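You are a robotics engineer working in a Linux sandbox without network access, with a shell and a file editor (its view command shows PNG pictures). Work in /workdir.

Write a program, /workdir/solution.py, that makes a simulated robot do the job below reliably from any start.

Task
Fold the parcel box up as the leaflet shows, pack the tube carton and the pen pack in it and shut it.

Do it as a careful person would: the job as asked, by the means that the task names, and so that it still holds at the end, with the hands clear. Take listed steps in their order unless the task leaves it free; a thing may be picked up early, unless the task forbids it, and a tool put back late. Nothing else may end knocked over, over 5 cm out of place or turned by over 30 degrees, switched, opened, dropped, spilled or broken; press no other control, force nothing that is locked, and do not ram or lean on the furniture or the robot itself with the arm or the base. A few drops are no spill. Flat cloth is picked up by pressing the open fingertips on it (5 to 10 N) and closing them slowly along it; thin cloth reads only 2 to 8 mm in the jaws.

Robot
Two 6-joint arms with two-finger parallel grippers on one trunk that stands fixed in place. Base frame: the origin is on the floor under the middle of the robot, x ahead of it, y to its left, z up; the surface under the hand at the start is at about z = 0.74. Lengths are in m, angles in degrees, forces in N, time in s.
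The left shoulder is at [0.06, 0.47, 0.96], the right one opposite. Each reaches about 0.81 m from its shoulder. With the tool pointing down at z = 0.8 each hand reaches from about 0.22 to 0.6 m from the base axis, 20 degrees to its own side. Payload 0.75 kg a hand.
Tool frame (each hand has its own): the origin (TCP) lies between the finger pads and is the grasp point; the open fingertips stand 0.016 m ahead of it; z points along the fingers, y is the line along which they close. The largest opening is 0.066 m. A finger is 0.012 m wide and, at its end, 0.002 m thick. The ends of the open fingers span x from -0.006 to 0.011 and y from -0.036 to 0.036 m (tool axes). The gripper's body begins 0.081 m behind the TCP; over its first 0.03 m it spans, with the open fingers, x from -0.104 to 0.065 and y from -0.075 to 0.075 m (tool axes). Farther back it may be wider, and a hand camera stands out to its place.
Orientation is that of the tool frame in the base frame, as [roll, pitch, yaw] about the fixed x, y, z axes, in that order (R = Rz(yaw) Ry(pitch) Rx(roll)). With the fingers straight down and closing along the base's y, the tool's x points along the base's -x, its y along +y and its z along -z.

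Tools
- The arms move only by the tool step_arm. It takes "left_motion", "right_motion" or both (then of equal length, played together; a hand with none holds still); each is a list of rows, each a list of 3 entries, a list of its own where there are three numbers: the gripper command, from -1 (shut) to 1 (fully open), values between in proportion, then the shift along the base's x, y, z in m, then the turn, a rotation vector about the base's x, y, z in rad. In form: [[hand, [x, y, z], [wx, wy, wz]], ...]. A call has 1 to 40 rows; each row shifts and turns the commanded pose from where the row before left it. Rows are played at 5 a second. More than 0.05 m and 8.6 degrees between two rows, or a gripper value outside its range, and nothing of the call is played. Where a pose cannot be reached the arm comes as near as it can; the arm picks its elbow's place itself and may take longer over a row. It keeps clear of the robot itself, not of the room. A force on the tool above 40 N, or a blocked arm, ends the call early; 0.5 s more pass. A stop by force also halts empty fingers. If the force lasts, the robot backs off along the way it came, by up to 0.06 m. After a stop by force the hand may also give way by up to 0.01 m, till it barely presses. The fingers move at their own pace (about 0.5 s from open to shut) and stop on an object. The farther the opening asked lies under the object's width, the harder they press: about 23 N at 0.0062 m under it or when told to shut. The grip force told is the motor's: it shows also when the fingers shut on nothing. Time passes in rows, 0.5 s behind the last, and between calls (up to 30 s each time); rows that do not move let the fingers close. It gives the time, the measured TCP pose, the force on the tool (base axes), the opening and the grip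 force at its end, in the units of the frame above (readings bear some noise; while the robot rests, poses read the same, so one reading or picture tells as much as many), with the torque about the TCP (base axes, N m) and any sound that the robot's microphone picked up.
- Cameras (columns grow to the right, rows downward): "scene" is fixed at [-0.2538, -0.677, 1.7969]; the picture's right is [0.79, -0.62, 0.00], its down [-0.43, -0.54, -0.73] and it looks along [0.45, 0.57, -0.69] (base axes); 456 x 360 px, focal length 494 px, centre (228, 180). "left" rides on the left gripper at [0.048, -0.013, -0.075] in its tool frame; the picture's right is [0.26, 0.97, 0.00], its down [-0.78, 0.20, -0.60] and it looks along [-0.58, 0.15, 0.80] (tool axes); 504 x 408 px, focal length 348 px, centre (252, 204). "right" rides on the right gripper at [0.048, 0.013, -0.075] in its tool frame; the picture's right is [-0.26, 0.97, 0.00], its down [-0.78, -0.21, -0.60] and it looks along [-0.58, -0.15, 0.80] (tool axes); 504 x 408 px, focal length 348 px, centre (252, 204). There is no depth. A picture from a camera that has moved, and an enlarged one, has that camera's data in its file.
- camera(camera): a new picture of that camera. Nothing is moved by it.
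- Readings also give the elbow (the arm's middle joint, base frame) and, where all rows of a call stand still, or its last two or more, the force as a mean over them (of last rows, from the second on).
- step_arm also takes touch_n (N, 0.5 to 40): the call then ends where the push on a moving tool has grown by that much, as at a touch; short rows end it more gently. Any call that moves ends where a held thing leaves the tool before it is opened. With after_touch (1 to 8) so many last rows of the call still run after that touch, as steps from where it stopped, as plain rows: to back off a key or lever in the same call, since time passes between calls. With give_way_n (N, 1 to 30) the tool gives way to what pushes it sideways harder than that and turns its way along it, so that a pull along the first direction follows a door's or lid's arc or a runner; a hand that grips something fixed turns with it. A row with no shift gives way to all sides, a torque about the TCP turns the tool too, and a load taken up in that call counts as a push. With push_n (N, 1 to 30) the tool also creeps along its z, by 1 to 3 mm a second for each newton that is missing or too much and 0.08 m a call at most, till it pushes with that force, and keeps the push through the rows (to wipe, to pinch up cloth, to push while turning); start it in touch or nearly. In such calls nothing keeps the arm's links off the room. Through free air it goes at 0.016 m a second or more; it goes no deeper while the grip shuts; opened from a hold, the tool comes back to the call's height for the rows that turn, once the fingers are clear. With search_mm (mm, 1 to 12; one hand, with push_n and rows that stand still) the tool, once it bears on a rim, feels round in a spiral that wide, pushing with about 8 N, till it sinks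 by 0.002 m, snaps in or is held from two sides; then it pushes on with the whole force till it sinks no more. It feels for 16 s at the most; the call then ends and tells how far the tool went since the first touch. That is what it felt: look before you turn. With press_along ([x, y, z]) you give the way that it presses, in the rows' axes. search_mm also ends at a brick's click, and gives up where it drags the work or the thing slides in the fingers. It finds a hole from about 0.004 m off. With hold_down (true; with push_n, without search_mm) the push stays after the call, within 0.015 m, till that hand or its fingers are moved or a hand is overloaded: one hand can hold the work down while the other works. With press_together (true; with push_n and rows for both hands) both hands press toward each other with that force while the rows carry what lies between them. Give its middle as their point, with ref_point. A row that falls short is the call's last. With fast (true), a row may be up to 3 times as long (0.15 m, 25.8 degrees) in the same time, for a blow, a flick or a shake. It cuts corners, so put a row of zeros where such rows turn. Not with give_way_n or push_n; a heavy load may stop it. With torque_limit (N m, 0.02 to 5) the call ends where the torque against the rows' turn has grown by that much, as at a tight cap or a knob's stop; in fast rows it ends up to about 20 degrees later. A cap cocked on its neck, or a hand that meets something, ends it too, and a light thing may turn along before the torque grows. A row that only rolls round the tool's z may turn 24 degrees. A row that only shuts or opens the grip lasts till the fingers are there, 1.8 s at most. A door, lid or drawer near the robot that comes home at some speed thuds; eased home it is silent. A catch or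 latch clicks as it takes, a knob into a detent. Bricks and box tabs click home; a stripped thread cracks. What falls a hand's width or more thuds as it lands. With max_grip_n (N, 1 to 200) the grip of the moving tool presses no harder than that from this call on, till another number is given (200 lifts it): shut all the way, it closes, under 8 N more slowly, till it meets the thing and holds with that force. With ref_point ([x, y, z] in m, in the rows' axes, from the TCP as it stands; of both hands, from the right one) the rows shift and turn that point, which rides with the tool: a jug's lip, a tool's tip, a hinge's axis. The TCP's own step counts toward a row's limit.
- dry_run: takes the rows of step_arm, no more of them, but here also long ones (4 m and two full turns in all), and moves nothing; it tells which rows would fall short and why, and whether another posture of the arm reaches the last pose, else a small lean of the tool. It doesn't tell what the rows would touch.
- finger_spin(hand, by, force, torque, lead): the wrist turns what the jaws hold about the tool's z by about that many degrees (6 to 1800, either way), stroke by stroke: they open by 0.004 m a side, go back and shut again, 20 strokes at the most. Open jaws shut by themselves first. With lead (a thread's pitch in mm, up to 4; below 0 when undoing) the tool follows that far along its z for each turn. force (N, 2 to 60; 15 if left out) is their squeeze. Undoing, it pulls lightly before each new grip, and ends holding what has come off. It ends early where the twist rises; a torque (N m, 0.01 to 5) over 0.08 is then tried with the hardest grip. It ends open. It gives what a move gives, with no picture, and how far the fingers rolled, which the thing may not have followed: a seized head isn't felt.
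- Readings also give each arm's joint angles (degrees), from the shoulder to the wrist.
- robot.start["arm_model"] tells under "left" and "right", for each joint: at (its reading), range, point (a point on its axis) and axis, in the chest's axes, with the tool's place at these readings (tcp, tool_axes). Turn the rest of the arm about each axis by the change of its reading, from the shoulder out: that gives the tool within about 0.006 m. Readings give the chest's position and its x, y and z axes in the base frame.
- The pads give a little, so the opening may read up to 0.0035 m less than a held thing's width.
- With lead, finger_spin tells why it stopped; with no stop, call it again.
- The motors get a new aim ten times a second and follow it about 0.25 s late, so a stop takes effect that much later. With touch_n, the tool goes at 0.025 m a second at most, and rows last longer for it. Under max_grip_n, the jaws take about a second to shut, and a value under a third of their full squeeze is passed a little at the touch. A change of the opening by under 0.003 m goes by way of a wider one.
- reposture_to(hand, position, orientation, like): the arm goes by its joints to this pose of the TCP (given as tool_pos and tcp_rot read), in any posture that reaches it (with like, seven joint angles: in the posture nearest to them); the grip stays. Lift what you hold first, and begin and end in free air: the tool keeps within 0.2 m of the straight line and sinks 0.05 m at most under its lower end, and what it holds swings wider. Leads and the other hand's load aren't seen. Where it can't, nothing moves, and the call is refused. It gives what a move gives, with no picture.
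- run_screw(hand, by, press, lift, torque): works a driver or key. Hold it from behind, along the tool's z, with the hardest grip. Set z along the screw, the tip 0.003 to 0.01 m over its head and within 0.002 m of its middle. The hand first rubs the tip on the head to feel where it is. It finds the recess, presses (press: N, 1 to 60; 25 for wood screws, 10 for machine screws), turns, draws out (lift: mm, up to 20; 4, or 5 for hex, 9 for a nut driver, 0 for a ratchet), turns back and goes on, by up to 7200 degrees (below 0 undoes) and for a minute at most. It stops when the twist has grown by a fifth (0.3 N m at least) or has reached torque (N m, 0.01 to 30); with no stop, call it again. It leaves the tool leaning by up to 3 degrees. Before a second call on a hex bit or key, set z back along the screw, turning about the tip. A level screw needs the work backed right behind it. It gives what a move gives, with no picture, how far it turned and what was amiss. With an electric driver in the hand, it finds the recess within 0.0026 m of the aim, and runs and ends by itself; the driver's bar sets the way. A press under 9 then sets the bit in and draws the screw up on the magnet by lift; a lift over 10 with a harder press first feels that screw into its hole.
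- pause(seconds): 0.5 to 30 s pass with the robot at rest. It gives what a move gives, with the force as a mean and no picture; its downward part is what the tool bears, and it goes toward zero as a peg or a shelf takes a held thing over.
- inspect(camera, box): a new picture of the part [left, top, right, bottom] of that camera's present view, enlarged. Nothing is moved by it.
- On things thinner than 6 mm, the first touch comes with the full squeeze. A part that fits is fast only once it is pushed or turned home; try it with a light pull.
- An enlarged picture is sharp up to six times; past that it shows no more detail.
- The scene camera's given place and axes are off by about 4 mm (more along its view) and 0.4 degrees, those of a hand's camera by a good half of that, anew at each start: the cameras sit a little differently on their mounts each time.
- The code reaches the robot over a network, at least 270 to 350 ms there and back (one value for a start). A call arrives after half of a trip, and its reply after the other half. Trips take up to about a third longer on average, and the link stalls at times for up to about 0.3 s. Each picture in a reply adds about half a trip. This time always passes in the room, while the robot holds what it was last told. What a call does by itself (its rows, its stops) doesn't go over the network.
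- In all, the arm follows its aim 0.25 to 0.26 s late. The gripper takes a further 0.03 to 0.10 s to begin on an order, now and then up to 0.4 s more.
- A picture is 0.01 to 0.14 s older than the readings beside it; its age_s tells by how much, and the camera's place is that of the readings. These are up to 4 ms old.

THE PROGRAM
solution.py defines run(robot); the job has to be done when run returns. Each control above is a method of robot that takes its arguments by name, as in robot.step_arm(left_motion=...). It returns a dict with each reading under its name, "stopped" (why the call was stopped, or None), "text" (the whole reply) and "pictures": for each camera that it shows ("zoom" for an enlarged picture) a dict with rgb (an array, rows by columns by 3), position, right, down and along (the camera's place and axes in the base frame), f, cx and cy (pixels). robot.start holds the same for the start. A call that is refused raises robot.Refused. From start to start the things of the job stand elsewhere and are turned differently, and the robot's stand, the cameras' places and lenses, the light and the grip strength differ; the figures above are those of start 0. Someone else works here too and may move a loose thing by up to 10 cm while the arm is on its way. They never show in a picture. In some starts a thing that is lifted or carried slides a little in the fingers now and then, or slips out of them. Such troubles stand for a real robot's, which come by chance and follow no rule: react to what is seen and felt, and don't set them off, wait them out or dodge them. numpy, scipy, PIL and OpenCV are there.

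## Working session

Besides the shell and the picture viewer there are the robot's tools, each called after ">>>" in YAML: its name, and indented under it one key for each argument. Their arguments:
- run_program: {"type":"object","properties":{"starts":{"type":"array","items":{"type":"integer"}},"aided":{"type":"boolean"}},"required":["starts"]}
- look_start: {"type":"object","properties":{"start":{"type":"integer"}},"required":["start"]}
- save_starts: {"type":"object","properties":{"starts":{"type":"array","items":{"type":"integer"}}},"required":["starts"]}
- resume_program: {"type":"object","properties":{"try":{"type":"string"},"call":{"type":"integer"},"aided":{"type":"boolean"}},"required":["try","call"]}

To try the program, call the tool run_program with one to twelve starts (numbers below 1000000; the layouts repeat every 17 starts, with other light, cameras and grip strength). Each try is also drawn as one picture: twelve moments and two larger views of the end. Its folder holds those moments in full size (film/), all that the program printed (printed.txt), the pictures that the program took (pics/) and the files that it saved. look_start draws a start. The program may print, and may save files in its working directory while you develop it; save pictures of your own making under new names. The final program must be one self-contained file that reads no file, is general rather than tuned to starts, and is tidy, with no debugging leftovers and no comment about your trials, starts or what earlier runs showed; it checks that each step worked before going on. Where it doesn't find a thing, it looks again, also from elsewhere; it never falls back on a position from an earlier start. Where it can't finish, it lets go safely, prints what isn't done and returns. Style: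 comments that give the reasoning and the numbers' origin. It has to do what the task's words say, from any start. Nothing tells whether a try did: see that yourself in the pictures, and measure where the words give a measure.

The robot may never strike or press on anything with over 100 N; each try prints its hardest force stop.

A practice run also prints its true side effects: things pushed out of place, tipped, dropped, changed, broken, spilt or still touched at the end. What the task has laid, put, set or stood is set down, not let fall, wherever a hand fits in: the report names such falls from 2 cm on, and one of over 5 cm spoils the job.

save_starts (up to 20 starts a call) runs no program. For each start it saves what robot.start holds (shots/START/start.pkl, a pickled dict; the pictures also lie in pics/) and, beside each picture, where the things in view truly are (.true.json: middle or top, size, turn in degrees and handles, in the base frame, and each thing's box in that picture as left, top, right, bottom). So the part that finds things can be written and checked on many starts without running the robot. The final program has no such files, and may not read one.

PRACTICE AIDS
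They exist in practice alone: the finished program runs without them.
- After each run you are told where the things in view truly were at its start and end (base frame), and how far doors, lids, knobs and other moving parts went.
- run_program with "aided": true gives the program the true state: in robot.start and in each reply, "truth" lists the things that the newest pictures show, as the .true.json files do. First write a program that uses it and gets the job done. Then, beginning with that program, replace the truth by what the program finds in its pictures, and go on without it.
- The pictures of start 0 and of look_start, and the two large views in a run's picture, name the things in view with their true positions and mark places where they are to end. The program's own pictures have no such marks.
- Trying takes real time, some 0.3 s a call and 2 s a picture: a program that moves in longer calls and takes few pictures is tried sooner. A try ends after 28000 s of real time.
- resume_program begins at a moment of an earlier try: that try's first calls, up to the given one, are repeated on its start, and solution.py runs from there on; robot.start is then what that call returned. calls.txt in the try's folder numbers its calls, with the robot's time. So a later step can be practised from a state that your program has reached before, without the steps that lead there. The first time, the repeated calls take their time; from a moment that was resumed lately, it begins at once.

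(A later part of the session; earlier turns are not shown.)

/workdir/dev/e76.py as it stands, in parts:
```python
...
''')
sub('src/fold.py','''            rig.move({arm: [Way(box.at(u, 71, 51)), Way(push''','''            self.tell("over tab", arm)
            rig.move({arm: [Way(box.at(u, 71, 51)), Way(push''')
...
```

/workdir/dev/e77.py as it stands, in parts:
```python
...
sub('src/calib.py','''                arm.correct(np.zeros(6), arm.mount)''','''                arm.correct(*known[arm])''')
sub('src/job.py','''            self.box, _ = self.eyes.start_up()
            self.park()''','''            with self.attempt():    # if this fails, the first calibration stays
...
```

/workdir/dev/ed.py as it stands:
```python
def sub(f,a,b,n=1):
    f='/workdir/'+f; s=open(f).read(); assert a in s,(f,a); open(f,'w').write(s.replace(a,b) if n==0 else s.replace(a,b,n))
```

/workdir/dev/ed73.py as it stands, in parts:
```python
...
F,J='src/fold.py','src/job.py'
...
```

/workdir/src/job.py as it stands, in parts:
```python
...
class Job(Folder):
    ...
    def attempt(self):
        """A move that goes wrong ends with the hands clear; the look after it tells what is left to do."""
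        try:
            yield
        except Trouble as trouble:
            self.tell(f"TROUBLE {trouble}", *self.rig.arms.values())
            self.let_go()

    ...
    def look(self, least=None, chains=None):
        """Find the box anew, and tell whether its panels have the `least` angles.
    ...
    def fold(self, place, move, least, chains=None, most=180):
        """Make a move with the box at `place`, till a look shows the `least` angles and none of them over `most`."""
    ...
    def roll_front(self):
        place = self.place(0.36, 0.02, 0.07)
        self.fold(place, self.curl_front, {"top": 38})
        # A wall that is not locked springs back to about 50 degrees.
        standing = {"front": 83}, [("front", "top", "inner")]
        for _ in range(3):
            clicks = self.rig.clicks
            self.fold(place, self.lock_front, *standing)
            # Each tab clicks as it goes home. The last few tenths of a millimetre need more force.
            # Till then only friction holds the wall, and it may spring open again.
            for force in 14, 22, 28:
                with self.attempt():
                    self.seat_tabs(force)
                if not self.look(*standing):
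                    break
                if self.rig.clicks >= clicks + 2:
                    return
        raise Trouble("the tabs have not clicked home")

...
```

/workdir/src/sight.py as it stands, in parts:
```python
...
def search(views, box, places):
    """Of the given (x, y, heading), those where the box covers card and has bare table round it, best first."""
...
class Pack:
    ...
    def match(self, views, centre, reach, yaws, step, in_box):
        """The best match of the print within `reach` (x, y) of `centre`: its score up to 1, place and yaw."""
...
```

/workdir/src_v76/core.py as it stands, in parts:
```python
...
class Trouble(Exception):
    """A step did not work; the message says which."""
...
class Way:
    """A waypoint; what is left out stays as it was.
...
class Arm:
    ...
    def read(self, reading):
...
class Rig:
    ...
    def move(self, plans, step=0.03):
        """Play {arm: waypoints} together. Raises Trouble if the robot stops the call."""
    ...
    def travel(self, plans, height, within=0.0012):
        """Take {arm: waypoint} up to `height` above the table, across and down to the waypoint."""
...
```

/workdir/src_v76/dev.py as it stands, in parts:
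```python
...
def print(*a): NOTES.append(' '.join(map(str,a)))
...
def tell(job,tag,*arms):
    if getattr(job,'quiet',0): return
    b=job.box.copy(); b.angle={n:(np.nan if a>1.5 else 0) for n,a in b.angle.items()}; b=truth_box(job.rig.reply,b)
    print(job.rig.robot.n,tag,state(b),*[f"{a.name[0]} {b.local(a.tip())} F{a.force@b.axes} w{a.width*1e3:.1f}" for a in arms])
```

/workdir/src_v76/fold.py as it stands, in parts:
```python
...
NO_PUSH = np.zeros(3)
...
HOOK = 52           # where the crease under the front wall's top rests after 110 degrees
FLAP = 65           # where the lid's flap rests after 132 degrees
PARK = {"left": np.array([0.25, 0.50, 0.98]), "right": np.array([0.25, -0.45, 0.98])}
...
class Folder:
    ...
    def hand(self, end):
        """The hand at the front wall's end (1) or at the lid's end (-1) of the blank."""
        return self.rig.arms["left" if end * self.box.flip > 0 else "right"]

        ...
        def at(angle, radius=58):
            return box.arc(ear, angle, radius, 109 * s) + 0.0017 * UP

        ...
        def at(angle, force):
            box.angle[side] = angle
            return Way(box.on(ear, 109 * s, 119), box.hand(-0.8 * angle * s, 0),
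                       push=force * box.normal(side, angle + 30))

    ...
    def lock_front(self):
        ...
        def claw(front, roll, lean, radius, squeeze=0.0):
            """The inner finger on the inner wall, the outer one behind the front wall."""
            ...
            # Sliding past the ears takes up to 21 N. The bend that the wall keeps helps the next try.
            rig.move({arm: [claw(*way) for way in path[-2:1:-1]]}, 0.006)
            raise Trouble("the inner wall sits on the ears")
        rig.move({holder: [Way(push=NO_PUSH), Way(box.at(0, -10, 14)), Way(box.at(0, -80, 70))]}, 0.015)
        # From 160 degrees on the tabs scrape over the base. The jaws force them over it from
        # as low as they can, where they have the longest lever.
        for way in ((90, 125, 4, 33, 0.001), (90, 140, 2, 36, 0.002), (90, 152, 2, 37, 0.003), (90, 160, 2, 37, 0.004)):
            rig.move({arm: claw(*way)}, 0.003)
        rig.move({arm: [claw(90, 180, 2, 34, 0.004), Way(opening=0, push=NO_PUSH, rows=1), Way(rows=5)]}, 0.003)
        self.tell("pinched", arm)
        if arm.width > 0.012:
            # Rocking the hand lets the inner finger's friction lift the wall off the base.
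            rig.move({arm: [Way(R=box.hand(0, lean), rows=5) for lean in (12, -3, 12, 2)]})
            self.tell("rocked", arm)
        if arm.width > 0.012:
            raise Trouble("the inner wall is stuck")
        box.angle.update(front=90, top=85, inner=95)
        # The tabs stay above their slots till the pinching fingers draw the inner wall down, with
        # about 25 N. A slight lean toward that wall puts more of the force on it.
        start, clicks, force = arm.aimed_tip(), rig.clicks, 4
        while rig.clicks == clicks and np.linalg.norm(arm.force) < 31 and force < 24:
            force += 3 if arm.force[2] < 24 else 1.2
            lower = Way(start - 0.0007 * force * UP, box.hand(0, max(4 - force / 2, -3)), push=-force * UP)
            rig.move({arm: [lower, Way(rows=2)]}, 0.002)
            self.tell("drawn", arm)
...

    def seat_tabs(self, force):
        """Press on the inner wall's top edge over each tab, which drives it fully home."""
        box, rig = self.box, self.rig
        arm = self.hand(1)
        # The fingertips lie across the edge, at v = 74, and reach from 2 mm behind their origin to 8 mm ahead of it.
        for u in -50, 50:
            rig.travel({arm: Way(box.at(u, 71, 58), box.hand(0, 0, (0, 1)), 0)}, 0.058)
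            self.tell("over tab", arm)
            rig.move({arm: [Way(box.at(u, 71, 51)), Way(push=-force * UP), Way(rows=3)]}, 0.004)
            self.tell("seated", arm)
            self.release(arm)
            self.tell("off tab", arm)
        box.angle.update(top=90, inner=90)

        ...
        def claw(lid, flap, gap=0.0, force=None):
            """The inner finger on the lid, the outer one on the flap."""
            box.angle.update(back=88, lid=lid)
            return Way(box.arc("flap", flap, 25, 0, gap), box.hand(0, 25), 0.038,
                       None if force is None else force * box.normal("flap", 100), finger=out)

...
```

```bash
cd /workdir; for k in 2051 2050; do echo "#### $k"; awk '/roll 110/{p=1} /back up/{p=0} p' runs/076_start$k/notes.txt | cut -c1-190; done
```

```text
#### 2051
249 roll 110 WT=102 IW=10 FS=82 FFE=81 FBE=90 NS=86 NFE=82 NBE=89 @0.357,0.029,-270 l [  4.7 112.7  35.8] F[-0.4  3.5  3.7] w0.0 r [  7.1 110.8   2.6] F[-0.1  0.9 15.8] w0.0
== 255 t=680 locking the front wall: WT=52 FS=82 FFE=81 FBE=90 NS=86 NFE=82 NBE=89 @0.357,0.029,90 moved [-2.2  1.7  0.5] err [ 2.7 -0.4 -0.1] sh 0.96 {'WT': 54}
266 hook up FW=42 WT=48 FS=82 FFE=81 FBE=90 NS=86 NFE=82 NBE=89 @0.357,0.030,-269 l [  4.6 110.3  57.4] F[-2.4  3.6 -4.8] w2.3
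271 hooked FW=38 WT=102 IW=7 FS=82 FFE=83 FBE=90 NS=86 NFE=82 NBE=89 @0.357,0.030,-269 l [  6.2 101.5  28.8] F[-0.7  4.6  4.6] w47.1 r [  2.9 -16.6   2.9] F[-1.3 -1.8 16.9] w0.0
279 88/112 FW=85 WT=93 IW=15 FS=92 FFE=100 FBE=90 NS=90 NFE=90 NBE=89 @0.357,0.030,-269 l [ 6.  64.8 38.1] F[-4.9  7.1 20.7] w39.3
285 pinched FW=89 WT=95 IW=64 FS=90 FFE=90 FBE=90 NS=90 NFE=90 NBE=89 @0.354,0.042,90 l [ 5.4 67.3  9.4] F[ 1.5 -3.  -1.4] w22.8
286 rocked FW=89 WT=71 IW=102 FS=89 FFE=90 FBE=90 NS=90 NFE=90 NBE=89 @0.356,0.038,90 l [ 5.6 72.8 11.4] F[-2.6  3.4  4.4] w12.5
286 TROUBLE the inner wall is stuck FW=89 WT=71 IW=102 FS=89 FFE=90 FBE=90 NS=90 NFE=90 NBE=89 @0.356,0.038,90 l [ 5.6 72.8 11.4] F[-2.6  3.4  4.4] w12.5 r [  3.4 -90.3  72.1] F[ 1.1  1.3 -2
== 294 t=764 locking the front wall: FW=89 WT=71 IW=103 FS=89 FFE=90 FBE=90 NS=90 NFE=90 NBE=89 @0.356,0.039,90 moved [-2.2  7.4 -0.3] err [ 1.5 -3.  -0.4] sh 0.98 {'FW': 89}
297 over tab FW=89 WT=71 IW=103 FS=89 FFE=90 FBE=90 NS=90 NFE=90 NBE=89 @0.356,0.039,90 l [-47.4  68.4  57.4] F[-0.9  2.5  0.6] w0.2
298 seated FW=89 WT=72 IW=101 FS=89 FFE=90 FBE=90 NS=90 NFE=90 NBE=89 @0.356,0.039,90 l [-49.8  69.9  50. ] F[ 0.8 -0.7 23.8] w0.2
299 off tab FW=89 WT=72 IW=101 FS=89 FFE=90 FBE=90 NS=90 NFE=90 NBE=89 @0.355,0.039,90 l [-48.8  68.3  62.4] F[-0.6 -0.3 -1.6] w0.2
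303 over tab FW=89 WT=72 IW=101 FS=89 FFE=90 FBE=90 NS=90 NFE=90 NBE=89 @0.355,0.039,90 l [53.6 67.5 59.6] F[ 1.8 -2.2 -1.2] w0.2
304 seated FW=89 WT=73 IW=100 FS=89 FFE=90 FBE=90 NS=90 NFE=90 NBE=89 @0.355,0.039,90 l [53.4 68.8 50. ] F[-1.1  0.4 22.6] w0.2
305 off tab FW=89 WT=73 IW=100 FS=89 FFE=90 FBE=90 NS=90 NFE=90 NBE=89 @0.355,0.039,90 l [54.2 67.8 61.7] F[-0.2  0.1 -2. ] w0.2
== 308 t=790 locking the front wall: FW=89 WT=73 IW=100 FS=89 FFE=90 FBE=90 NS=90 NFE=90 NBE=89 @0.355,0.039,90 moved [ 0.1  0.6 -0. ] err [ 2.6 -2.3 -0.4] sh 0.99 {'FW': 89}
309 over tab FW=89 WT=73 IW=100 FS=89 FFE=90 FBE=90 NS=90 NFE=90 NBE=89 @0.355,0.039,90 l [-47.3  69.   57. ] F[-1.8  1.9  1.2] w0.0
310 seated FW=89 WT=74 IW=98 FS=89 FFE=90 FBE=90 NS=90 NFE=90 NBE=89 @0.355,0.039,90 l [-47.6  70.   49.8] F[-0.5  1.  39.5] w0.0
311 off tab FW=89 WT=74 IW=97 FS=89 FFE=90 FBE=90 NS=89 NFE=90 NBE=89 @0.355,0.039,90 l [-48.8  71.   60. ] F[-0.3 -0.2 -2.3] w0.0
313 over tab FW=89 WT=74 IW=97 FS=89 FFE=90 FBE=90 NS=89 NFE=90 NBE=89 @0.355,0.039,90 l [53.  68.  58.7] F[-2.   3.1  0.2] w0.0
314 seated FW=89 WT=75 IW=95 FS=89 FFE=90 FBE=90 NS=89 NFE=90 NBE=89 @0.355,0.039,90 l [53.6 68.2 49.8] F[-2.2  3.4 32.9] w0.0
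315 off tab FW=89 WT=75 IW=95 FS=89 FFE=90 FBE=90 NS=89 NFE=90 NBE=89 @0.355,0.040,90 l [52.8 67.5 59.1] F[ 0.4 -2.4 -1.4] w0.0
== 318 t=813 locking the front wall: FW=89 WT=75 IW=95 FS=89 FFE=90 FBE=90 NS=89 NFE=90 NBE=89 @0.355,0.040,90 moved [ 0.1  0.3 -0.1] err [ 2.6 -3.1 -0.5] sh 0.99 {'FW': 90}
321 over tab FW=89 WT=75 IW=95 FS=89 FFE=90 FBE=90 NS=89 NFE=90 NBE=89 @0.355,0.040,90 l [-46.5  68.   57.6] F[ 0.7  0.1 -0.2] w0.2
STOPPED 322 stopped in row 11 (left hand): the force on the tool passed its limit at 46 N (the reading
322 TROUBLE stopped in row 11 (left hand): the force on the tool passed its limit at 46 N (the readings are from after the stop); the commanded pose is now the measured one FW=89 WT=76 IW=93
== 329 t=834 locking the front wall: FW=52 WT=56 IW=56 FS=84 FFE=82 FBE=90 NS=86 NFE=84 NBE=89 @0.359,0.039,89 moved [ 3.5  1.5 -0.6] err [ 2.2 -0.6 -0.1] sh 0.70 {'FW': 54}
== 333 t=842 locking the front wall: FW=52 WT=56 IW=56 FS=84 FFE=82 FBE=90 NS=86 NFE=84 NBE=89 @0.359,0.039,89 moved [ 3.5  0.2 -0.6] err [ 2.1 -1.9 -0.1] sh 0.98 {'FW': 53}
336 on FW=52 WT=56 IW=56 FS=84 FFE=82 FBE=nan NS=86 NFE=84 NBE=nan @0.359,0.039,89 l [ 1.2 33.2  2.7] F[-1.   0.2 14.8] w0.0 r [  -0.7 -218.     2.8] F[ 1.5  1.  14.9] w0.0
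337 dragged FW=51 WT=56 IW=56 FS=84 FFE=82 FBE=nan NS=86 NFE=84 NBE=nan @0.359,0.024,90 l [ 0.8 32.9  2.7] F[-1.9  6.9 10.5] w0.0 r [  -2.  -222.3    2.8] F[1.7 3.1 3.2] w0.0
== 342 t=861 locking the front wall: FW=51 WT=56 IW=56 FS=84 FFE=82 FBE=90 NS=86 NFE=84 NBE=89 @0.359,0.023,90 moved [ 0.8  2.6 -0.5] err [ 1.8 -0.4 -0.5] sh 0.98 {}
349 hooked FW=58 WT=57 IW=56 FS=84 FFE=91 FBE=90 NS=86 NFE=85 NBE=89 @0.358,0.023,90 l [-1.6 95.4 29.2] F[-1.4  1.8  4.5] w51.0 r [  5.5 -17.6   3. ] F[-0.   1.3 13.2] w0.0
357 88/112 FW=83 WT=58 IW=76 FS=89 FFE=89 FBE=90 NS=89 NFE=89 NBE=89 @0.358,0.023,90 l [ 0.8 66.4 25.4] F[-1.5  2.1  3.9] w39.4
STOPPED 360 stopped in row 3 (left hand): the held thing left the tool; the commanded pose is now the 
STOPPED 361 stopped in row 1 (left hand): the held thing left the tool; the commanded pose is now the 
365 pinched FW=45 WT=38 IW=79 FS=85 FFE=82 FBE=90 NS=86 NFE=83 NBE=89 @0.361,0.016,89 l [-0.5 89.2  7.6] F[ 0.1 -0.7 -2.2] w34.8
366 rocked FW=44 WT=37 IW=79 FS=82 FFE=86 FBE=90 NS=85 NFE=82 NBE=88 @0.363,0.016,90 l [-0.6 88.5  9.8] F[-1.5  2.6  0.9] w34.9
366 TROUBLE the inner wall is stuck FW=44 WT=37 IW=79 FS=82 FFE=86 FBE=90 NS=85 NFE=82 NBE=88 @0.363,0.016,90 l [-0.6 88.5  9.8] F[-1.5  2.6  0.9] w34.9 r [ -1.8 -71.2  77.6] F[ 2.1  1.  -2.
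== 374 t=933 locking the front wall: FW=44 WT=45 IW=50 FS=82 FFE=81 FBE=90 NS=85 NFE=82 NBE=88 @0.364,0.017,89 moved [ 6.4 -6.1 -0.8] err [ 3.2 -0.4 -0.3] sh 0.95 {'FW': 41}
== 378 t=940 locking the front wall: FW=44 WT=45 IW=50 FS=82 FFE=81 FBE=90 NS=85 NFE=82 NBE=88 @0.364,0.017,89 moved [ 5.6 -6.8 -0.7] err [ 2.5 -1.1 -0.2] sh 0.99 {'FW': 46}
381 on FW=44 WT=45 IW=50 FS=82 FFE=81 FBE=nan NS=85 NFE=82 NBE=nan @0.364,0.017,89 l [ 3.  34.4  2.9] F[-0.2  0.1 15.9] w0.0 r [   1.  -217.6    2.9] F[ 0.6  0.7 11.1] w0.0
382 dragged FW=44 WT=45 IW=50 FS=82 FFE=81 FBE=nan NS=85 NFE=82 NBE=nan @0.360,0.021,90 l [-1.  35.5  2.8] F[ 4.7 -3.9  6.5] w0.0 r [  -0.5 -218.     3. ] F[-1.3 -4.6  7.8] w0.0
== 387 t=959 locking the front wall: FW=44 WT=45 IW=50 FS=82 FFE=81 FBE=90 NS=85 NFE=82 NBE=88 @0.359,0.021,90 moved [ 1.6  0.6 -0.3] err [ 2.6 -0.4 -0.3] sh 0.99 {}
397 hooked FW=55 WT=56 IW=54 FS=82 FFE=88 FBE=90 NS=84 NFE=84 NBE=88 @0.359,0.021,-270 l [-1.9 96.7 30.1] F[-1.6  3.6  4.4] w51.0 r [  4.3 -16.7   3. ] F[-2.2 -2.4 16. ] w0.0
405 88/112 FW=83 WT=61 IW=75 FS=89 FFE=89 FBE=90 NS=89 NFE=89 NBE=88 @0.359,0.021,-270 l [ 0.  66.4 25. ] F[-1.4  0.4  2.7] w39.2
STOPPED 408 stopped in row 3 (left hand): the held thing left the tool; the commanded pose is now the 
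412 pinched FW=90 WT=72 IW=108 FS=88 FFE=90 FBE=89 NS=88 NFE=90 NBE=88 @0.361,0.031,90 l [-0.2 74.2  6.7] F[ 1.  -3.1 -1.9] w8.5
413 drawn FW=90 WT=75 IW=105 FS=88 FFE=90 FBE=89 NS=88 NFE=90 NBE=88 @0.360,0.032,90 l [-0.3 74.7  3.5] F[-4.8  6.  15.2] w8.5
414 drawn FW=90 WT=78 IW=102 FS=89 FFE=90 FBE=89 NS=89 NFE=90 NBE=88 @0.360,0.032,90 l [-0.2 74.7  3.1] F[-6.8  9.4 21.9] w8.6
415 drawn FW=90 WT=78 IW=102 FS=89 FFE=90 FBE=89 NS=89 NFE=90 NBE=88 @0.360,0.032,90 l [ 0.  74.6  2.9] F[-7.4  9.2 29. ] w8.3
416 let go FW=90 WT=78 IW=101 FS=89 FFE=90 FBE=89 NS=89 NFE=90 NBE=88 @0.361,0.031,90 l [-0.2 69.5 64.7] F[ 0.7 -0.6 -1. ] w29.4
== 420 t=1030 locking the front wall: FW=90 WT=78 IW=101 FS=89 FFE=90 FBE=89 NS=89 NFE=90 NBE=88 @0.361,0.031,90 moved [ 0.8  7.4 -0.3] err [ 1.4 -3.  -0.5] sh 0.98 {'FW': 91}
424 over tab FW=90 WT=78 IW=101 FS=89 FFE=90 FBE=89 NS=89 NFE=90 NBE=88 @0.361,0.031,90 l [-48.3  68.5  57.9] F[ 1.9 -3.7 -1.7] w0.0
SOUND 425 .0001], [-0.0002, -0.0001, 1.0]] heard: click, click stops so far: 1, the hardes
425 seated FW=90 WT=89 IW=90 FS=89 FFE=90 FBE=89 NS=89 NFE=90 NBE=88 @0.361,0.031,90 l [-49.5  70.5  48.1] F[ 0.5 -2.4 19.6] w0.0
426 off tab FW=89 WT=89 IW=90 FS=89 FFE=90 FBE=89 NS=89 NFE=90 NBE=88 @0.360,0.031,90 l [-47.   71.5  61.6] F[ 0.2  0.3 -1.9] w0.0
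430 over tab FW=89 WT=89 IW=90 FS=89 FFE=90 FBE=89 NS=89 NFE=90 NBE=88 @0.360,0.031,90 l [50.9 69.7 56.8] F[-0.1  0.2 -0.2] w0.0
431 seated FW=89 WT=90 IW=89 FS=89 FFE=90 FBE=89 NS=89 NFE=90 NBE=88 @0.360,0.031,90 l [51.1 69.8 48.1] F[-2.4  1.9 20.9] w0.0
432 off tab FW=89 WT=90 IW=89 FS=89 FFE=90 FBE=89 NS=89 NFE=90 NBE=88 @0.360,0.031,90 l [51.6 69.1 61.5] F[ 0.7 -1.5 -1.8] w0.0
== 435 t=1057 locking the front wall: FW=89 WT=90 IW=89 FS=89 FFE=90 FBE=89 NS=89 NFE=90 NBE=88 @0.360,0.031,90 moved [ 0.2  0.4 -0. ] err [ 2.5 -2.5 -0.5] sh 0.99 {'FW': 89}
== 443 t=1078 raising the back wall: FW=89 WT=89 IW=90 FS=89 FFE=90 FBE=89 NS=89 NFE=90 NBE=88 @0.385,0.069,90 moved [-2.  -3.9 -0.4] err [ 3.  -2.9 -0.4] sh 0.99 {}
#### 2050
271 roll 110 WT=106 IW=9 FS=82 FFE=82 FBE=90 NS=85 NFE=82 NBE=90 @0.358,0.027,-268 l [  1.5 112.2  34.2] F[-1.3  4.6  2.5] w0.0 r [  0.8 109.8   4.3] F[-1.6 -1.1 20.1] w0.0
== 277 t=744 locking the front wall: WT=54 FS=82 FFE=82 FBE=90 NS=85 NFE=82 NBE=90 @0.357,0.025,92 moved [-4.1  0.8  0.5] err [-3.1 -1.4  0.1] sh 0.99 {'WT': 54}
288 hook up FW=44 WT=48 FS=82 FFE=82 FBE=90 NS=85 NFE=82 NBE=90 @0.357,0.026,-268 l [ -3.1 110.6  56.8] F[-3.1  5.6 -2.1] w1.8
295 hooked FW=40 WT=102 IW=6 FS=82 FFE=82 FBE=90 NS=85 NFE=82 NBE=90 @0.357,0.025,-268 l [ -2.  102.4  29.9] F[-1.3  4.7  4. ] w47.7 r [ -2.2 -17.7   4.1] F[ 0.   0.4 14.6] w0.0
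303 88/112 FW=88 WT=93 IW=14 FS=92 FFE=100 FBE=90 NS=90 NFE=95 NBE=90 @0.357,0.025,-268 l [-0.4 63.7 35.8] F[-2.6  5.4 16.3] w39.5
STOPPED 307 stopped in row 2 (left hand): the held thing left the tool; the commanded pose is now the 
310 pinched FW=90 WT=36 IW=124 BW=-2 FS=89 FFE=90 FBE=90 NS=89 NFE=90 NBE=89 @0.356,0.032,-268 l [-0.3 70.5  8.2] F[ 2.2 -2.4  0.5] w20.4
311 rocked FW=90 WT=31 IW=129 BW=-2 FS=89 FFE=90 FBE=90 NS=89 NFE=90 NBE=89 @0.358,0.030,-268 l [-1.5 71.1 11.2] F[-0.6  1.6  0.2] w19.4
311 TROUBLE the inner wall is stuck FW=90 WT=31 IW=129 BW=-2 FS=89 FFE=90 FBE=90 NS=89 NFE=90 NBE=89 @0.358,0.030,-268 l [-1.5 71.1 11.2] F[-0.6  1.6  0.2] w19.4 r [ -1.1 -84.9  79.9] F[-0.4
SOUND 316 0.0, 1.0, 0.0], [0.0, 0.0, 1.0]] heard: thud
== 319 t=835 locking the front wall: FW=52 WT=44 IW=72 FS=89 FFE=84 FBE=90 NS=86 NFE=84 NBE=89 @0.360,0.032,92 moved [3.1 6.3 0.2] err [-3.  -2.1  0.2] sh 0.99 {'FW': 53}
== 323 t=843 locking the front wall: FW=52 WT=44 IW=72 FS=86 FFE=84 FBE=90 NS=86 NFE=84 NBE=89 @0.360,0.032,92 moved [2.9 5.9 0.2] err [-3.2 -2.5  0.2] sh 0.98 {'FW': 53}
326 on FW=52 WT=44 IW=72 FS=86 FFE=84 FBE=nan NS=86 NFE=84 NBE=nan @0.360,0.032,-268 l [-3.3 31.3  2.6] F[ 0.2 -1.1 11.3] w0.0 r [  -3.3 -217.5    2.8] F[ 0.9 -1.  10.6] w0.0
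327 dragged FW=52 WT=44 IW=72 FS=86 FFE=84 FBE=nan NS=86 NFE=84 NBE=nan @0.361,0.023,-269 l [-2.9 32.2  2.7] F[-3.7  6.1 10.7] w0.0 r [  -8.7 -221.4    2.8] F[4.1 5.2 4.3] w0.0
== 332 t=862 locking the front wall: FW=52 WT=44 IW=72 FS=86 FFE=84 FBE=90 NS=86 NFE=84 NBE=89 @0.361,0.023,91 moved [-1.9  0.9  0.7] err [-2.9 -2.1 -0.3] sh 0.99 {}
343 hooked FW=53 WT=44 IW=72 FS=85 FFE=85 FBE=90 NS=85 NFE=85 NBE=89 @0.362,0.023,-269 l [-7.7 94.9 30.1] F[-1.2  1.2  2.6] w50.5 r [ -2.5 -18.4   4.1] F[-2.2 -3.9 15.7] w0.1
351 88/112 FW=85 WT=52 IW=80 FS=87 FFE=89 FBE=90 NS=87 NFE=89 NBE=89 @0.362,0.024,-269 l [-4.3 64.3 25.2] F[-1.8  2.   1.9] w38.4
357 pinched FW=90 WT=72 IW=109 FS=88 FFE=90 FBE=89 NS=88 NFE=90 NBE=89 @0.361,0.025,90 l [-4.3 76.7  6.8] F[ 1.9 -3.2 -2.3] w8.2
358 drawn FW=90 WT=72 IW=108 FS=88 FFE=90 FBE=89 NS=88 NFE=90 NBE=89 @0.362,0.027,-270 l [-5.3 76.6  5.1] F[-1.8  3.  11.4] w8.2
359 drawn FW=90 WT=74 IW=107 FS=88 FFE=90 FBE=89 NS=88 NFE=90 NBE=89 @0.362,0.027,-270 l [-5.1 76.7  5. ] F[-4.8  7.1 21.2] w8.2
360 drawn FW=90 WT=75 IW=106 FS=88 FFE=90 FBE=89 NS=88 NFE=90 NBE=89 @0.362,0.027,-270 l [-5.  76.7  4.7] F[-6.6  8.6 27.1] w8.3
361 drawn FW=90 WT=76 IW=104 FS=89 FFE=90 FBE=89 NS=89 NFE=90 NBE=89 @0.362,0.027,-270 l [-4.9 76.6  4.5] F[-6.   8.6 29.7] w8.7
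362 let go FW=90 WT=76 IW=103 FS=89 FFE=90 FBE=89 NS=89 NFE=90 NBE=89 @0.363,0.027,-270 l [-3.3 72.6 66.1] F[ 0.8 -0.2 -1.9] w30.2
== 366 t=937 locking the front wall: FW=90 WT=76 IW=103 FS=89 FFE=90 FBE=89 NS=89 NFE=90 NBE=89 @0.363,0.027,90 moved [ 1.5  3.6 -0.6] err [-3.4 -2.5  0.1] sh 1.00 {'FW': 90}
370 over tab FW=90 WT=76 IW=103 FS=89 FFE=90 FBE=89 NS=89 NFE=90 NBE=89 @0.363,0.027,-270 l [-53.3  70.3  57. ] F[ 2.1 -2.2 -1.1] w0.0
SOUND 371 .0001], [-0.0002, -0.0001, 1.0]] heard: click, click
371 seated FW=89 WT=81 IW=98 FS=89 FFE=90 FBE=89 NS=89 NFE=90 NBE=89 @0.363,0.027,-270 l [-54.5  72.5  48.5] F[ 1.  -0.9 17.5] w0.0
372 off tab FW=89 WT=82 IW=97 FS=89 FFE=90 FBE=89 NS=89 NFE=90 NBE=89 @0.363,0.027,-270 l [-53.7  70.   64.3] F[-0.  -0.8 -2.4] w0.0
376 over tab FW=89 WT=82 IW=97 FS=89 FFE=90 FBE=89 NS=89 NFE=90 NBE=89 @0.363,0.027,-270 l [46.6 68.1 57.5] F[ 0.7 -0.4 -0.3] w0.0
377 seated FW=90 WT=85 IW=95 FS=89 FFE=90 FBE=89 NS=89 NFE=90 NBE=89 @0.363,0.027,-270 l [46.7 67.4 48. ] F[ 1.   0.9 20.9] w0.0
378 off tab FW=89 WT=84 IW=95 FS=89 FFE=90 FBE=89 NS=89 NFE=90 NBE=89 @0.363,0.027,-270 l [46.1 68.  59.9] F[ 0.2 -0.6 -2.6] w0.0
== 381 t=964 locking the front wall: FW=89 WT=84 IW=95 FS=89 FFE=90 FBE=89 NS=89 NFE=90 NBE=89 @0.363,0.027,90 moved [-0.2  0.2 -0. ] err [-3.6 -2.3  0.1] sh 0.99 {'FW': 90}
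== 390 t=987 raising the back wall: FW=89 WT=83 IW=96 FS=89 FFE=90 FBE=89 NS=89 NFE=90 NBE=89 @0.389,0.066,89 moved [-3.6 -6.6 -0.7] err [-2.6 -2.6  0.3] sh 1.00 {}
```

```bash
cd /workdir; cat > dev/r6.py <<'E'
import glob,re,sys
for d in sorted(glob.glob('/workdir/runs/07[2-9]_start*')):
    if len(sys.argv)>1 and d.split('/')[-1][:3] not in sys.argv[1].split(','): continue
    try: T=open(d+'/notes.txt').read().split('\n')
    except: continue
    out=[];on=0
    for l in T:
        if 'roll 110' in l: on=1
        if 'raising the back' in l: on=0
        if not on: continue
        g=lambda k:(re.search(r' '+k+r'=(\S+)',l) or [0,'0'])[1]
        w=re.search(r' w([\d.-]+)',l); F=re.search(r'F\[\s*(\S+)\s+(\S+)\s+([^\]\s]+)',l)
        if '88/112' in l: out.append(f"| F{float(F[3]):.0f} {g('WT')}/{g('IW')}")
        elif 'TROUBLE' in l: out.append('!'+l.split('TROUBLE')[1][5:28])
        elif re.match(r'\d+ (pinched|rocked|repinched)',l): out.append(f"{l.split()[1][:3]} w{w[1]} {g('WT')}/{g('IW')}")
        elif l.startswith('SOUND'): out.append('c'*l.count('click')+'T'*l.count('thud'))
        elif l.startswith('STOPPED'): out.append('S' if 'held' in l else 'STOP')
        elif 'let go' in l: out.append(f"lg {g('WT')}")
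        elif 'seated' in l: out.append(f"s{g('WT')}({float(F[3]):.0f})")
    print(d.split('/')[-1].replace('start',''),*out)
E
python3 dev/r6.py; sed -n 140,379p src/core.py
```

```text
072_1020 | F19 90/14 pin w22.8 92/68 roc w8.4 73/107 cc lg 80 s90(20) s90(21)
072_1032 | F7 98/18 pin w8.4 74/107 cc lg 80 s90(22) s90(22)
072_1033 | F14 95/15 pin w8.0 72/108 lg 80 cc s90(19) s90(23)
072_1034 | F22 92/13 pin w8.5 72/108 cc lg 79 s90(19) s91(24)
072_1035 | F17 92/16 pin w18.2 83/82 roc w8.5 79/101 cc lg 80 s90(18) s90(20)
072_1036 | F16 95/14 S pin w9.2 70/109 cc lg 80 s90(23) s90(20)
072_1037 | F13 93/17 S S pin w8.3 74/106 cc lg 80 s91(22) s91(23)
072_1041 | F18 91/16 pin w8.2 76/104 cc lg 80 s90(23) s90(20)
072_1046 | F18 94/16 S S S pin w18.0 79/88 roc w8.3 71/110 cc lg 80 s88(17) s90(20)
072_1048 | F20 92/13 pin w8.0 72/108 cc lg 80 s90(22) s90(22)
072_1052 | F12 92/22 pin w22.7 95/64 roc w8.3 73/107 cc lg 80 s88(19) s90(23)
072_1053 | F16 94/14 pin w8.2 74/106 cc lg 80 s88(19) s90(20)
073_1039 | F9 96/22 pin w8.3 71/109 cc lg 79 s91(22) s92(23)
073_1040 | F10 96/17 pin w19.5 88/75 roc w8.4 73/107 cc lg 80 s90(20) s90(24)
073_1043 | F9 96/19 pin w8.3 72/108 cc lg 80 s91(24) s91(22)
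073_1044 | F12 95/20 pin w29.7 70/78 roc w27.6 62/89 !inner wall is stuck FW= T | F4 65/70 S S pin w9.4 70/109 cc lg 80 s89(22) s90(19)
073_1045 | F7 98/22 pin w8.2 72/108 cc lg 79 s90(20) s91(22)
073_1047 | F17 91/16 pin w18.7 85/78 roc w8.4 77/103 cc lg 80 s90(20) s90(23)
073_1049 | F9 96/17 pin w11.2 70/105 cc lg 80 s90(17) s90(22)
073_1054 | F12 93/16 pin w8.0 73/108 cc lg 79 s88(18) s90(21)
073_1057 | F12 94/15 pin w19.1 88/75 roc w8.5 73/107 cc lg 80 s90(21) s90(21)
073_1062 | F20 92/15 S pin w10.3 70/107 lg 78 cc s90(20) s90(22)
073_1069 | F13 93/22 pin w8.1 72/108 cc lg 80 s91(25) s91(26)
073_1071 | F20 91/13 S S pin w11.1 70/107 cc lg 79 s86(19) s90(19)
074_1044 | F13 95/19 S pin w14.1 73/99 roc w8.6 71/109 cc lg 80 s90(24) s90(20)
074_1047 | F12 94/18 pin w20.1 90/71 roc w8.5 76/104 cc lg 80 s86(17) s90(20)
074_1069 | F23 89/11 !inner wall sits on the  | F10 94/24 S S pin w8.2 72/108 cc lg 79 s90(21) s90(25)
074_1075 | F12 94/23 pin w18.5 85/80 roc w8.2 72/108 cc lg 80 s90(20) s91(20)
074_1077 | F14 89/27 pin w2.9 16/4 lg 33 | F5 96/29 pin w21.2 92/68 roc w8.2 72/108 cc lg 80 s90(21) s90(19)
074_1081 | F15 94/15 pin w19.5 86/78 roc w8.2 72/108 cc lg 80 s89(20) s90(20)
074_1083 | F14 92/16 S S pin w14.2 74/97 roc w8.4 77/104 cc lg 80 s88(17) s90(20)
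074_1084 | F16 94/19 S S pin w10.0 70/108 lg 78 cc s89(19) s90(20)
074_1086 | F10 94/22 pin w20.5 90/71 roc w8.6 74/107 cc lg 80 s88(19) s90(25)
074_1087 | F14 92/15 S pin w21.3 91/70 roc w8.2 72/108 cc lg 80 s89(19) s90(18)
074_15 | F11 94/23 S S pin w8.6 72/108 lg 77 cc s90(21) s90(22)
074_46 | F7 97/19 pin w21.1 95/64 roc w8.3 70/110 lg 77 cc s88(18) s90(21)
076_2040 | F28 67/30 !inner wall sits on the  | F5 97/25 S pin w21.5 95/64 roc w9.8 70/108 cc lg 79 s87(20) s90(20)
076_2042 | F9 96/18 pin w18.7 84/80 roc w8.4 74/106 cc lg 80 s91(20) s91(22)
076_2047 | F9 98/18 pin w10.2 70/108 lg 76 cc s90(21) s90(20)
076_2048 | F9 97/20 pin w18.0 83/82 roc w8.3 74/106 cc lg 80 s91(22) s91(22)
076_2049 | F12 94/15 S pin w20.0 87/76 roc w8.3 72/108 cc lg 80 s89(18) s90(16)
076_2050 | F16 93/14 S pin w20.4 36/124 roc w19.4 31/129 !inner wall is stuck FW= T | F2 52/80 pin w8.2 72/109 lg 76 cc s81(18) s85(21)
076_2051 | F21 93/15 pin w22.8 95/64 roc w12.5 71/102 !inner wall is stuck FW= s72(24) s73(23) s74(40) s75(33) STOP !ped in row 11 (left han | F4 58/76 S S pin w34.8 38/79 roc w34.9 37/79 !inner wall is stuck FW= | F3 61/75 S pin w8.5 72/108 lg 78 cc s89(20) s90(21)
076_2057
076_2060 | F16 91/18 pin w20.9 92/68 roc w8.4 72/108 cc lg 80 s86(19) s89(19)
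076_2072 | F10 95/22 pin w20.5 90/71 roc w8.6 73/107 cc lg 79 s88(19) s90(21)
076_2074 | F8 98/17 S pin w15.4 78/91 roc w8.3 75/105 cc lg 80 s90(20) s91(21)
076_2091 | F15 92/15 pin w18.0 83/83 roc w8.3 79/101 cc lg 80 s90(20) s90(20)

    def __init__(self, name, reading):
        self.name = name
        self.offsets, self.mount = np.zeros(6), np.zeros(6)
        self.sag = np.zeros(6)
        self.drag = np.zeros(6)     # the way each joint last moved, -1 to 1
        self.read(reading)
        self.opening = self.width
        self.restart()
        self.grey = np.ones(3)      # the colour cast of this hand's camera
        if "pictures" not in reading: return  # dev
        picture = reading["pictures"][name]
        self.camera_p = (picture["position"] - self.read_p) @ self.read_R
        self.camera_R = self.read_R.T @ camera_axes(picture)

    def read(self, reading):
        name = self.name
        self.read_p = np.array(reading[name + "_tool_pos"])
        self.read_R = Rotation.from_euler("xyz", reading[name + "_tcp_rot"], degrees=True).as_matrix()
        q = np.radians(reading[name + "_joint angles"])[[0, 1, 3, 4, 5, 6]]
        self.q = q * [-1, 1, 1, -1, 1, -1] if name == "left" else q     # the left arm reads mirrored
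        self.force = np.array(reading[name + "_ft_force"])
        self.width = reading[name + "_grip_width"]
        shift, twist = self.misreading(self.q)
        self.p, self.R = self.read_p + shift, twist @ self.read_R

    def correct(self, offsets, mount):
        """Take on a new calibration; the hand is then to stay where it truly is."""
        self.offsets, self.mount = offsets, mount
        shift, twist = self.misreading(self.q)
        p, R = self.read_p + shift, twist @ self.read_R
        self.aim_p, self.aim_R = self.aim_p + p - self.p, R @ self.R.T @ self.aim_R
        self.p, self.R = p, R

    def misreading(self, q):
        p, R = forward(self.name, q)
        true_p, true_R = forward(self.name, q + self.offsets)
        return true_p - p, true_R @ R.T

    def restart(self):
        """Take the present pose as aim and command, as the robot does after a stop."""
        self.sent_p, self.sent_R = self.read_p.copy(), self.read_R.copy()
        self.aim_p, self.aim_R, self.push = self.p.copy(), self.R.copy(), np.zeros(3)
        self.want_p, self.want_R, self.want_q = self.read_p.copy(), self.read_R.copy(), self.q.copy()
        self.command = (self.opening, self.sent_p, self.sent_R)
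        self.sag = np.zeros(6)

    def tip(self, finger=None):
        return self.p + tip_offset(self.R, self.width, finger)

    def aimed_tip(self, finger=None):
        return self.aim_p + tip_offset(self.aim_R, self.opening, finger)

    def row(self, p, R, opening, push):
        q = inverse(self.name, p, R)
        if q is None:
            raise Trouble(f"the {self.name} hand cannot reach {np.round(p, 3)}")
        self.aim_p, self.aim_R, self.opening, self.push = p, R, opening, push
        shift, twist = self.misreading(q)
        self.want_p, self.want_R = p - shift - self.sag[:3], turn(-self.sag[3:]) @ twist.T @ R
        want_q = inverse(self.name, self.want_p, self.want_R)
        if want_q is not None:
            self.drag = np.clip(self.drag + (want_q - self.want_q) / math.radians(0.1), -1, 1)
            self.want_q = want_q
        J = forward(self.name, q, jacobian=True)
        lead = J @ (DEAD_BAND * self.drag + J[:3].T @ push / STIFFNESS)
        # The gripper makes steps under 3 mm by way of a wider opening, so they are saved up.
        grip = opening if abs(opening - self.command[0]) > 0.0032 or opening == 0 else self.command[0]
        self.command = (grip, self.want_p + lead[:3], turn(lead[3:]) @ self.want_R)
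        return self.command

    def send(self, command):
        """The row of step_arm that takes the robot's commanded pose on to `command`."""
        grip, p, R = command
        shift, twist = p - self.sent_p, turn_vector(R @ self.sent_R.T)
        part = 1 / max(1, np.linalg.norm(shift) / 0.049, np.linalg.norm(twist) / math.radians(8.5))
        self.sent_p, self.sent_R = self.sent_p + part * shift, turn(part * twist) @ self.sent_R
        return [float(np.clip(2 * grip / WIDEST - 1, -1, 1)), (part * shift).tolist(), (part * twist).tolist()]

    def rows(self, ways, step):
        """Commands through the waypoints, `step` metres, 6 degrees and 4 N a row at most."""
        rows = []
        for way in ways:
            R0, opening0, push0 = self.aim_R, self.opening, self.push
            point0 = self.aimed_tip(way.finger)
            point = point0 if way.point is None else np.asarray(way.point, float)
            twist = np.zeros(3) if way.R is None else turn_vector(way.R @ R0.T)
            opening = opening0 if way.opening is None else way.opening
            push = push0 if way.push is None else np.asarray(way.push, float)
            count = way.rows or math.ceil(max(1, np.linalg.norm(point - point0) / step,
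                                              np.linalg.norm(twist) / math.radians(6),
                                              np.linalg.norm(push - push0) / 4))
            for part in np.arange(1, count + 1) / count:
                R, now = turn(twist * part) @ R0, opening0 + (opening - opening0) * part
                p = point0 + (point - point0) * part - tip_offset(R, now, way.finger)
                rows.append(self.row(p, R, now, push0 + (push - push0) * part))
        return rows

    def reachable(self, point, R):
        """`point` for the fingertips, drawn level toward the shoulder if the arm would be at full stretch."""
        wrist = point - R[:, 2] * (TIP + WRIST_TO_TCP) - SHOULDER[self.name]
        excess = max(1 - math.sqrt(STRETCH ** 2 - wrist[2] ** 2) / np.linalg.norm(wrist[:2]), 0)
        return point - excess * np.r_[wrist[:2], 0]

    def reaches(self, point, R):
        return np.allclose(self.reachable(point, R), point)

    def can_take(self, way):
        return inverse(self.name, way.point - TIP * way.R[:, 2], way.R) is not None

    def swing(self, way):
        """Waypoints to `way` along a straight line in joint space, which keeps the wrist in range."""
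        opening = self.opening if way.opening is None else way.opening
        goal = way.point - tip_offset(way.R, opening, way.finger)
        q0, q1 = inverse(self.name, self.aim_p, self.aim_R), inverse(self.name, goal, way.R)
        if q0 is None or q1 is None:
            raise Trouble(f"the {self.name} hand cannot reach {np.round(goal, 3)}")
        count = math.ceil(max(1, np.abs(q1 - q0).max() / 0.1))
        ways = []
        for part in np.arange(1, count + 1) / count:
            p, R = forward(self.name, q0 + (q1 - q0) * part)
            p[2] = max(p[2], min(self.aim_p[2], goal[2]))
            ways.append(Way(p + R[:, 2] * TIP, R, opening))
        return ways

    def learn_sag(self):
        # Only most of the error is taken up: joints that reverse overshoot a little.
        sag = np.r_[self.read_p - self.want_p, turn_vector(self.read_R @ self.want_R.T)]
        self.sag += 0.75 * (sag - self.sag)


class Rig:
    """Both arms."""

    def __init__(self, robot):
        self.robot = robot
        self.arms = {name: Arm(name, robot.start) for name in SHOULDER}
        self.reply, self.clicks = robot.start, 0

    def listen(self, reply):
        self.clicks += reply["text"].partition("heard:")[2].count("click")

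    def note(self, reply):
        self.reply = reply
        self.listen(reply)
        for arm in self.arms.values():
            arm.read(reply)

    def move(self, plans, step=0.03):
        """Play {arm: waypoints} together. Raises Trouble if the robot stops the call."""
        saved = {arm: dict(vars(arm)) for arm in plans}
        try:
            rows = {arm: arm.rows([ways] if isinstance(ways, Way) else ways, step)
                    for arm, ways in plans.items()}
        except Trouble:
            for arm in plans:
                vars(arm).update(saved[arm])
            raise
        count, done = max(map(len, rows.values())), 0
        while done < count:
            part = range(done, min(done + 40, count))
            self.note(self.robot.step_arm(**{
                arm.name + "_motion": [arm.send(own[min(i, len(own) - 1)]) for i in part]
                for arm, own in rows.items()}))
            done = part.stop
            short = [line for line in self.reply["text"].splitlines() if "out of reach" in line]
            why = self.reply["stopped"] or (short[0] if short else "")
            if "held thing left" in why:
                # Card that slides out from between two pushing fingers counts as
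                # lost. Both hands then rest where they are: go on from there.
                row = re.search(r"row (\d+)", why)
                done = part.start + int(row[1]) if row else done
                count = max(count, done + 2)
                for arm in self.arms.values():
                    arm.sent_p, arm.sent_R = arm.read_p, arm.read_R
                    rows.setdefault(arm, [arm.command])
            elif why:
                for arm in self.arms.values():
                    arm.restart()
                raise Trouble(why)

    def settle(self, *arms, within=0.0012):
        """In free air: learn the sag and close in on the aim."""
        for _ in range(3):
            for arm in arms:
                if np.linalg.norm(arm.force) > 12:      # the joints' friction reads less in free air
                    raise Trouble(f"the {arm.name} hand met something on its way")
                arm.learn_sag()
            off = [arm for arm in arms
                   if np.linalg.norm(arm.tip() - arm.aimed_tip()) > within
                   or np.linalg.norm(turn_vector(arm.R @ arm.aim_R.T)) > 0.025]
            if not off:
                return
            self.move({arm: Way(rows=2) for arm in off})
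            arms = off

    def insist(self, directions, most, within=0.001):
        """Push each of {arm: direction} harder, up to `most` newtons, till it is at its aim that way."""
        for _ in range(6):
            plans = {}
            for arm, direction in directions.items():
                short = (arm.aimed_tip() - arm.tip()) @ direction
                give = np.sum((direction @ forward(arm.name, arm.q, jacobian=True)[:3]) ** 2 / STIFFNESS)
                now = arm.push @ direction
                more = np.clip(now + 0.9 * short / give, 0, most) - now
                if abs(short) > within and abs(more) > 0.1:
                    plans[arm] = Way(push=arm.push + more * direction, rows=2)
            if not plans:
                return
            self.move(plans)

    def travel(self, plans, height, within=0.0012):
        """Take {arm: waypoint} up to `height` above the table, across and down to the waypoint."""
        moves = {}
        for arm, way in plans.items():
            saved = dict(vars(arm))
            start = arm.aimed_tip()
            ways = [Way(push=np.zeros(3))] if arm.push.any() else []
            if start[2] < TABLE + height:
                ways.append(Way(arm.reachable(np.r_[start[:2], TABLE + height], arm.aim_R)))
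            try:
                arm.rows(ways, 0.03)
                above = arm.reachable(np.r_[way.point[:2], max(way.point[2], TABLE + height)], way.R)
                ways += arm.swing(Way(above, way.R, way.opening, finger=way.finger))
            finally:
                vars(arm).update(saved)
            moves[arm] = ways + [Way(way.point, finger=way.finger)]
        self.move(moves)
        self.settle(*plans, within=within)

    def pause(self, seconds):
        self.note(self.robot.pause(seconds=seconds))

    def picture(self, camera):
        reply = self.robot.camera(camera=camera)
        self.listen(reply)
        return reply["pictures"][camera]
```

```bash
cd /workdir/dev; cat > e78.py <<'E'
from ed import sub
sub('src/fold.py','''        rig.move({arm: [claw(90, 180, 2, 34, 0.004), Way(opening=0, push=NO_PUSH, rows=1), Way(rows=5)]}, 0.003)
        self.tell("pinched", arm)
        if arm.width > 0.012:
            # Rocking the hand lets the inner finger's friction lift the wall off the base.
            rig.move({arm: [Way(R=box.hand(0, lean), rows=5) for lean in (12, -3, 12, 2)]})
            self.tell("rocked", arm)
        if arm.width > 0.012:
            raise Trouble("the inner wall is stuck")
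''','''        self.pinch_front(claw(90, 180, 2, 34, 0.004))

    def pinch_front(self, closing):
        """After the waypoint `closing`, pinch the rolled wall together and draw its tabs down into their slots."""
        box, rig, arm = self.box, self.rig, self.hand(1)
        rig.move({arm: [closing, Way(opening=0, push=NO_PUSH, rows=1), Way(rows=5)]}, 0.003)
        self.tell("pinched", arm)
        for _ in range(3):
            if arm.width > ROLLED:
                # Rocking the hand lets the inner finger's friction lift the wall off the base.
                rig.move({arm: [Way(R=box.hand(0, lean), rows=5) for lean in (12, -3, 12, 2)]})
                self.tell("rocked", arm)
        if arm.width > ROLLED:
            raise Trouble("the inner wall is stuck")
''')
sub('src/fold.py','''    def seat_tabs(self, force):''','''    def pinch_again(self):
        """For a wall that stands with its tabs short of their slots."""
        box = self.box
        self.rig.travel({self.hand(1): Way(box.at(0, 74, 14), box.hand(0, 2), 0.05)}, 0.09, within=0.002)
        self.pinch_front(Way(box.at(0, 74, 8)))

    def seat_tabs(self, force):''')
sub('src/fold.py','''FLAP = 65 ''','''ROLLED = 0.0112     # the rolled front wall reads 8 mm in the jaws; up to this, its tabs still find their slots
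FLAP = 65 ''')
sub('src/job.py','''            # Each tab clicks as it goes home. The last few tenths of a millimetre need more force.
            # Till then only friction holds the wall, and it may spring open again.
            for force in 14, 22, 28:
                with self.attempt():
                    self.seat_tabs(force)
                if not self.look(*standing):
                    break
                if self.rig.clicks >= clicks + 2:
                    return
''','''            # Each tab clicks as it enters its slot, and a push after that drives it fully home.
            # Till then only friction holds the wall, and it may spring open again.
            for tried, force in enumerate((15, 18, 18, 18)):
                entered = self.rig.clicks >= clicks + 2
                with self.attempt():
                    if tried and not entered:
                        self.pinch_again()
                    self.seat_tabs(force)
                if not self.look(*standing):
                    break
                if entered:
                    return
''')
E
python3 e78.py; cat t.py | head -50; python3 t.py "[(0.40,0.05,90,0.25,0,0,0)]" q | tail -5
```

```text
"""offline reach/clearance of the whole flow: python3 t.py '[(x,y,heading,edge,dx,dy,dh)]' [v]"""
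import sys; sys.path.insert(0,'/workdir/dev')
from off import *
import pickle
G=load(['core','box','sight','calib','fold','job']); G['print']=lambda *a:None
st=pickle.load(open('/workdir/shots/1/start.pkl','rb'))
Job=G['Job']; mode=sys.argv[2] if len(sys.argv)>2 else ''
for x,y,h,edge,dx,dy,dh in eval(sys.argv[1]):
    def Mk(rig,box): j=Job(rig); j.box=box; return j
    G['Mk']=Mk; J=make(G,x,y,np.float64(h),cls='Mk',verbose='q' not in mode); rig=J.rig; J.eyes.edge=edge; show=J.tell; J.tell=lambda tag,*a:print(J.stage,tag) if 'TROUBLE' in tag else show('     '+tag[:10]) if 't' in mode else None
    for n,a in rig.arms.items():
        r=G['Arm'](n,st); a.camera_p,a.camera_R=r.camera_p,r.camera_R
    rig.reply={'text':''}; J.eyes.views=lambda *a:[]
    def look(least=None,chains=None):
        show(J.stage[:10]+' '+','.join(least or {})[:9])
        vp=J.viewpoints(); next(vp)
        if '2' in mode: next(vp)
        if 'v' in mode: show('   look')
        return True
    J.look=look
    def bring(x,y,old=J.bring):
        goal=np.array([x+dx,(y+dy)*J.box.flip,(np.pi/2+dh)*J.box.flip])
        if np.abs(J.box.place-goal).max()>1e-6:
            with J.attempt(): (J.slide if J.box.angle['front']>80 else J.drag)(goal)
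            J.box.place=goal; look()
    J.bring=bring
    for p,c,yw in zip(J.packs,((.35,.33),(.44,-.35)),(-1.1,.8)):
        p.centre=np.array(c); p.yaw=yw; p.score=1; p.find=lambda *a,**k:True
    J.spotted=lambda *a:None
    J.eyes.start_up=lambda:(J.box,[])
    def pick(pack,old=J.pick):
        mv=rig.move
        def m(plans,*a):
            mv(plans,*a)
            for arm in plans:
                if arm.opening==0: arm.width=pack.size[1]
        rig.move=m; arm=old(pack); rig.move=mv; J.held=pack; return arm
    J.pick=pick
    seat=J.seat_tabs
    def seat_tabs(f): seat(f); rig.clicks+=2
    J.seat_tabs=seat_tabs
    print(x,y,h,edge,dx,dy,dh)
    for name,step in J.steps():
        J.stage=name
        try: step()
        except G['Trouble'] as e: print('TROUBLE',name,e)
    J.park(); show('park')
0.4 0.05 90 0.25 0 0 0
```

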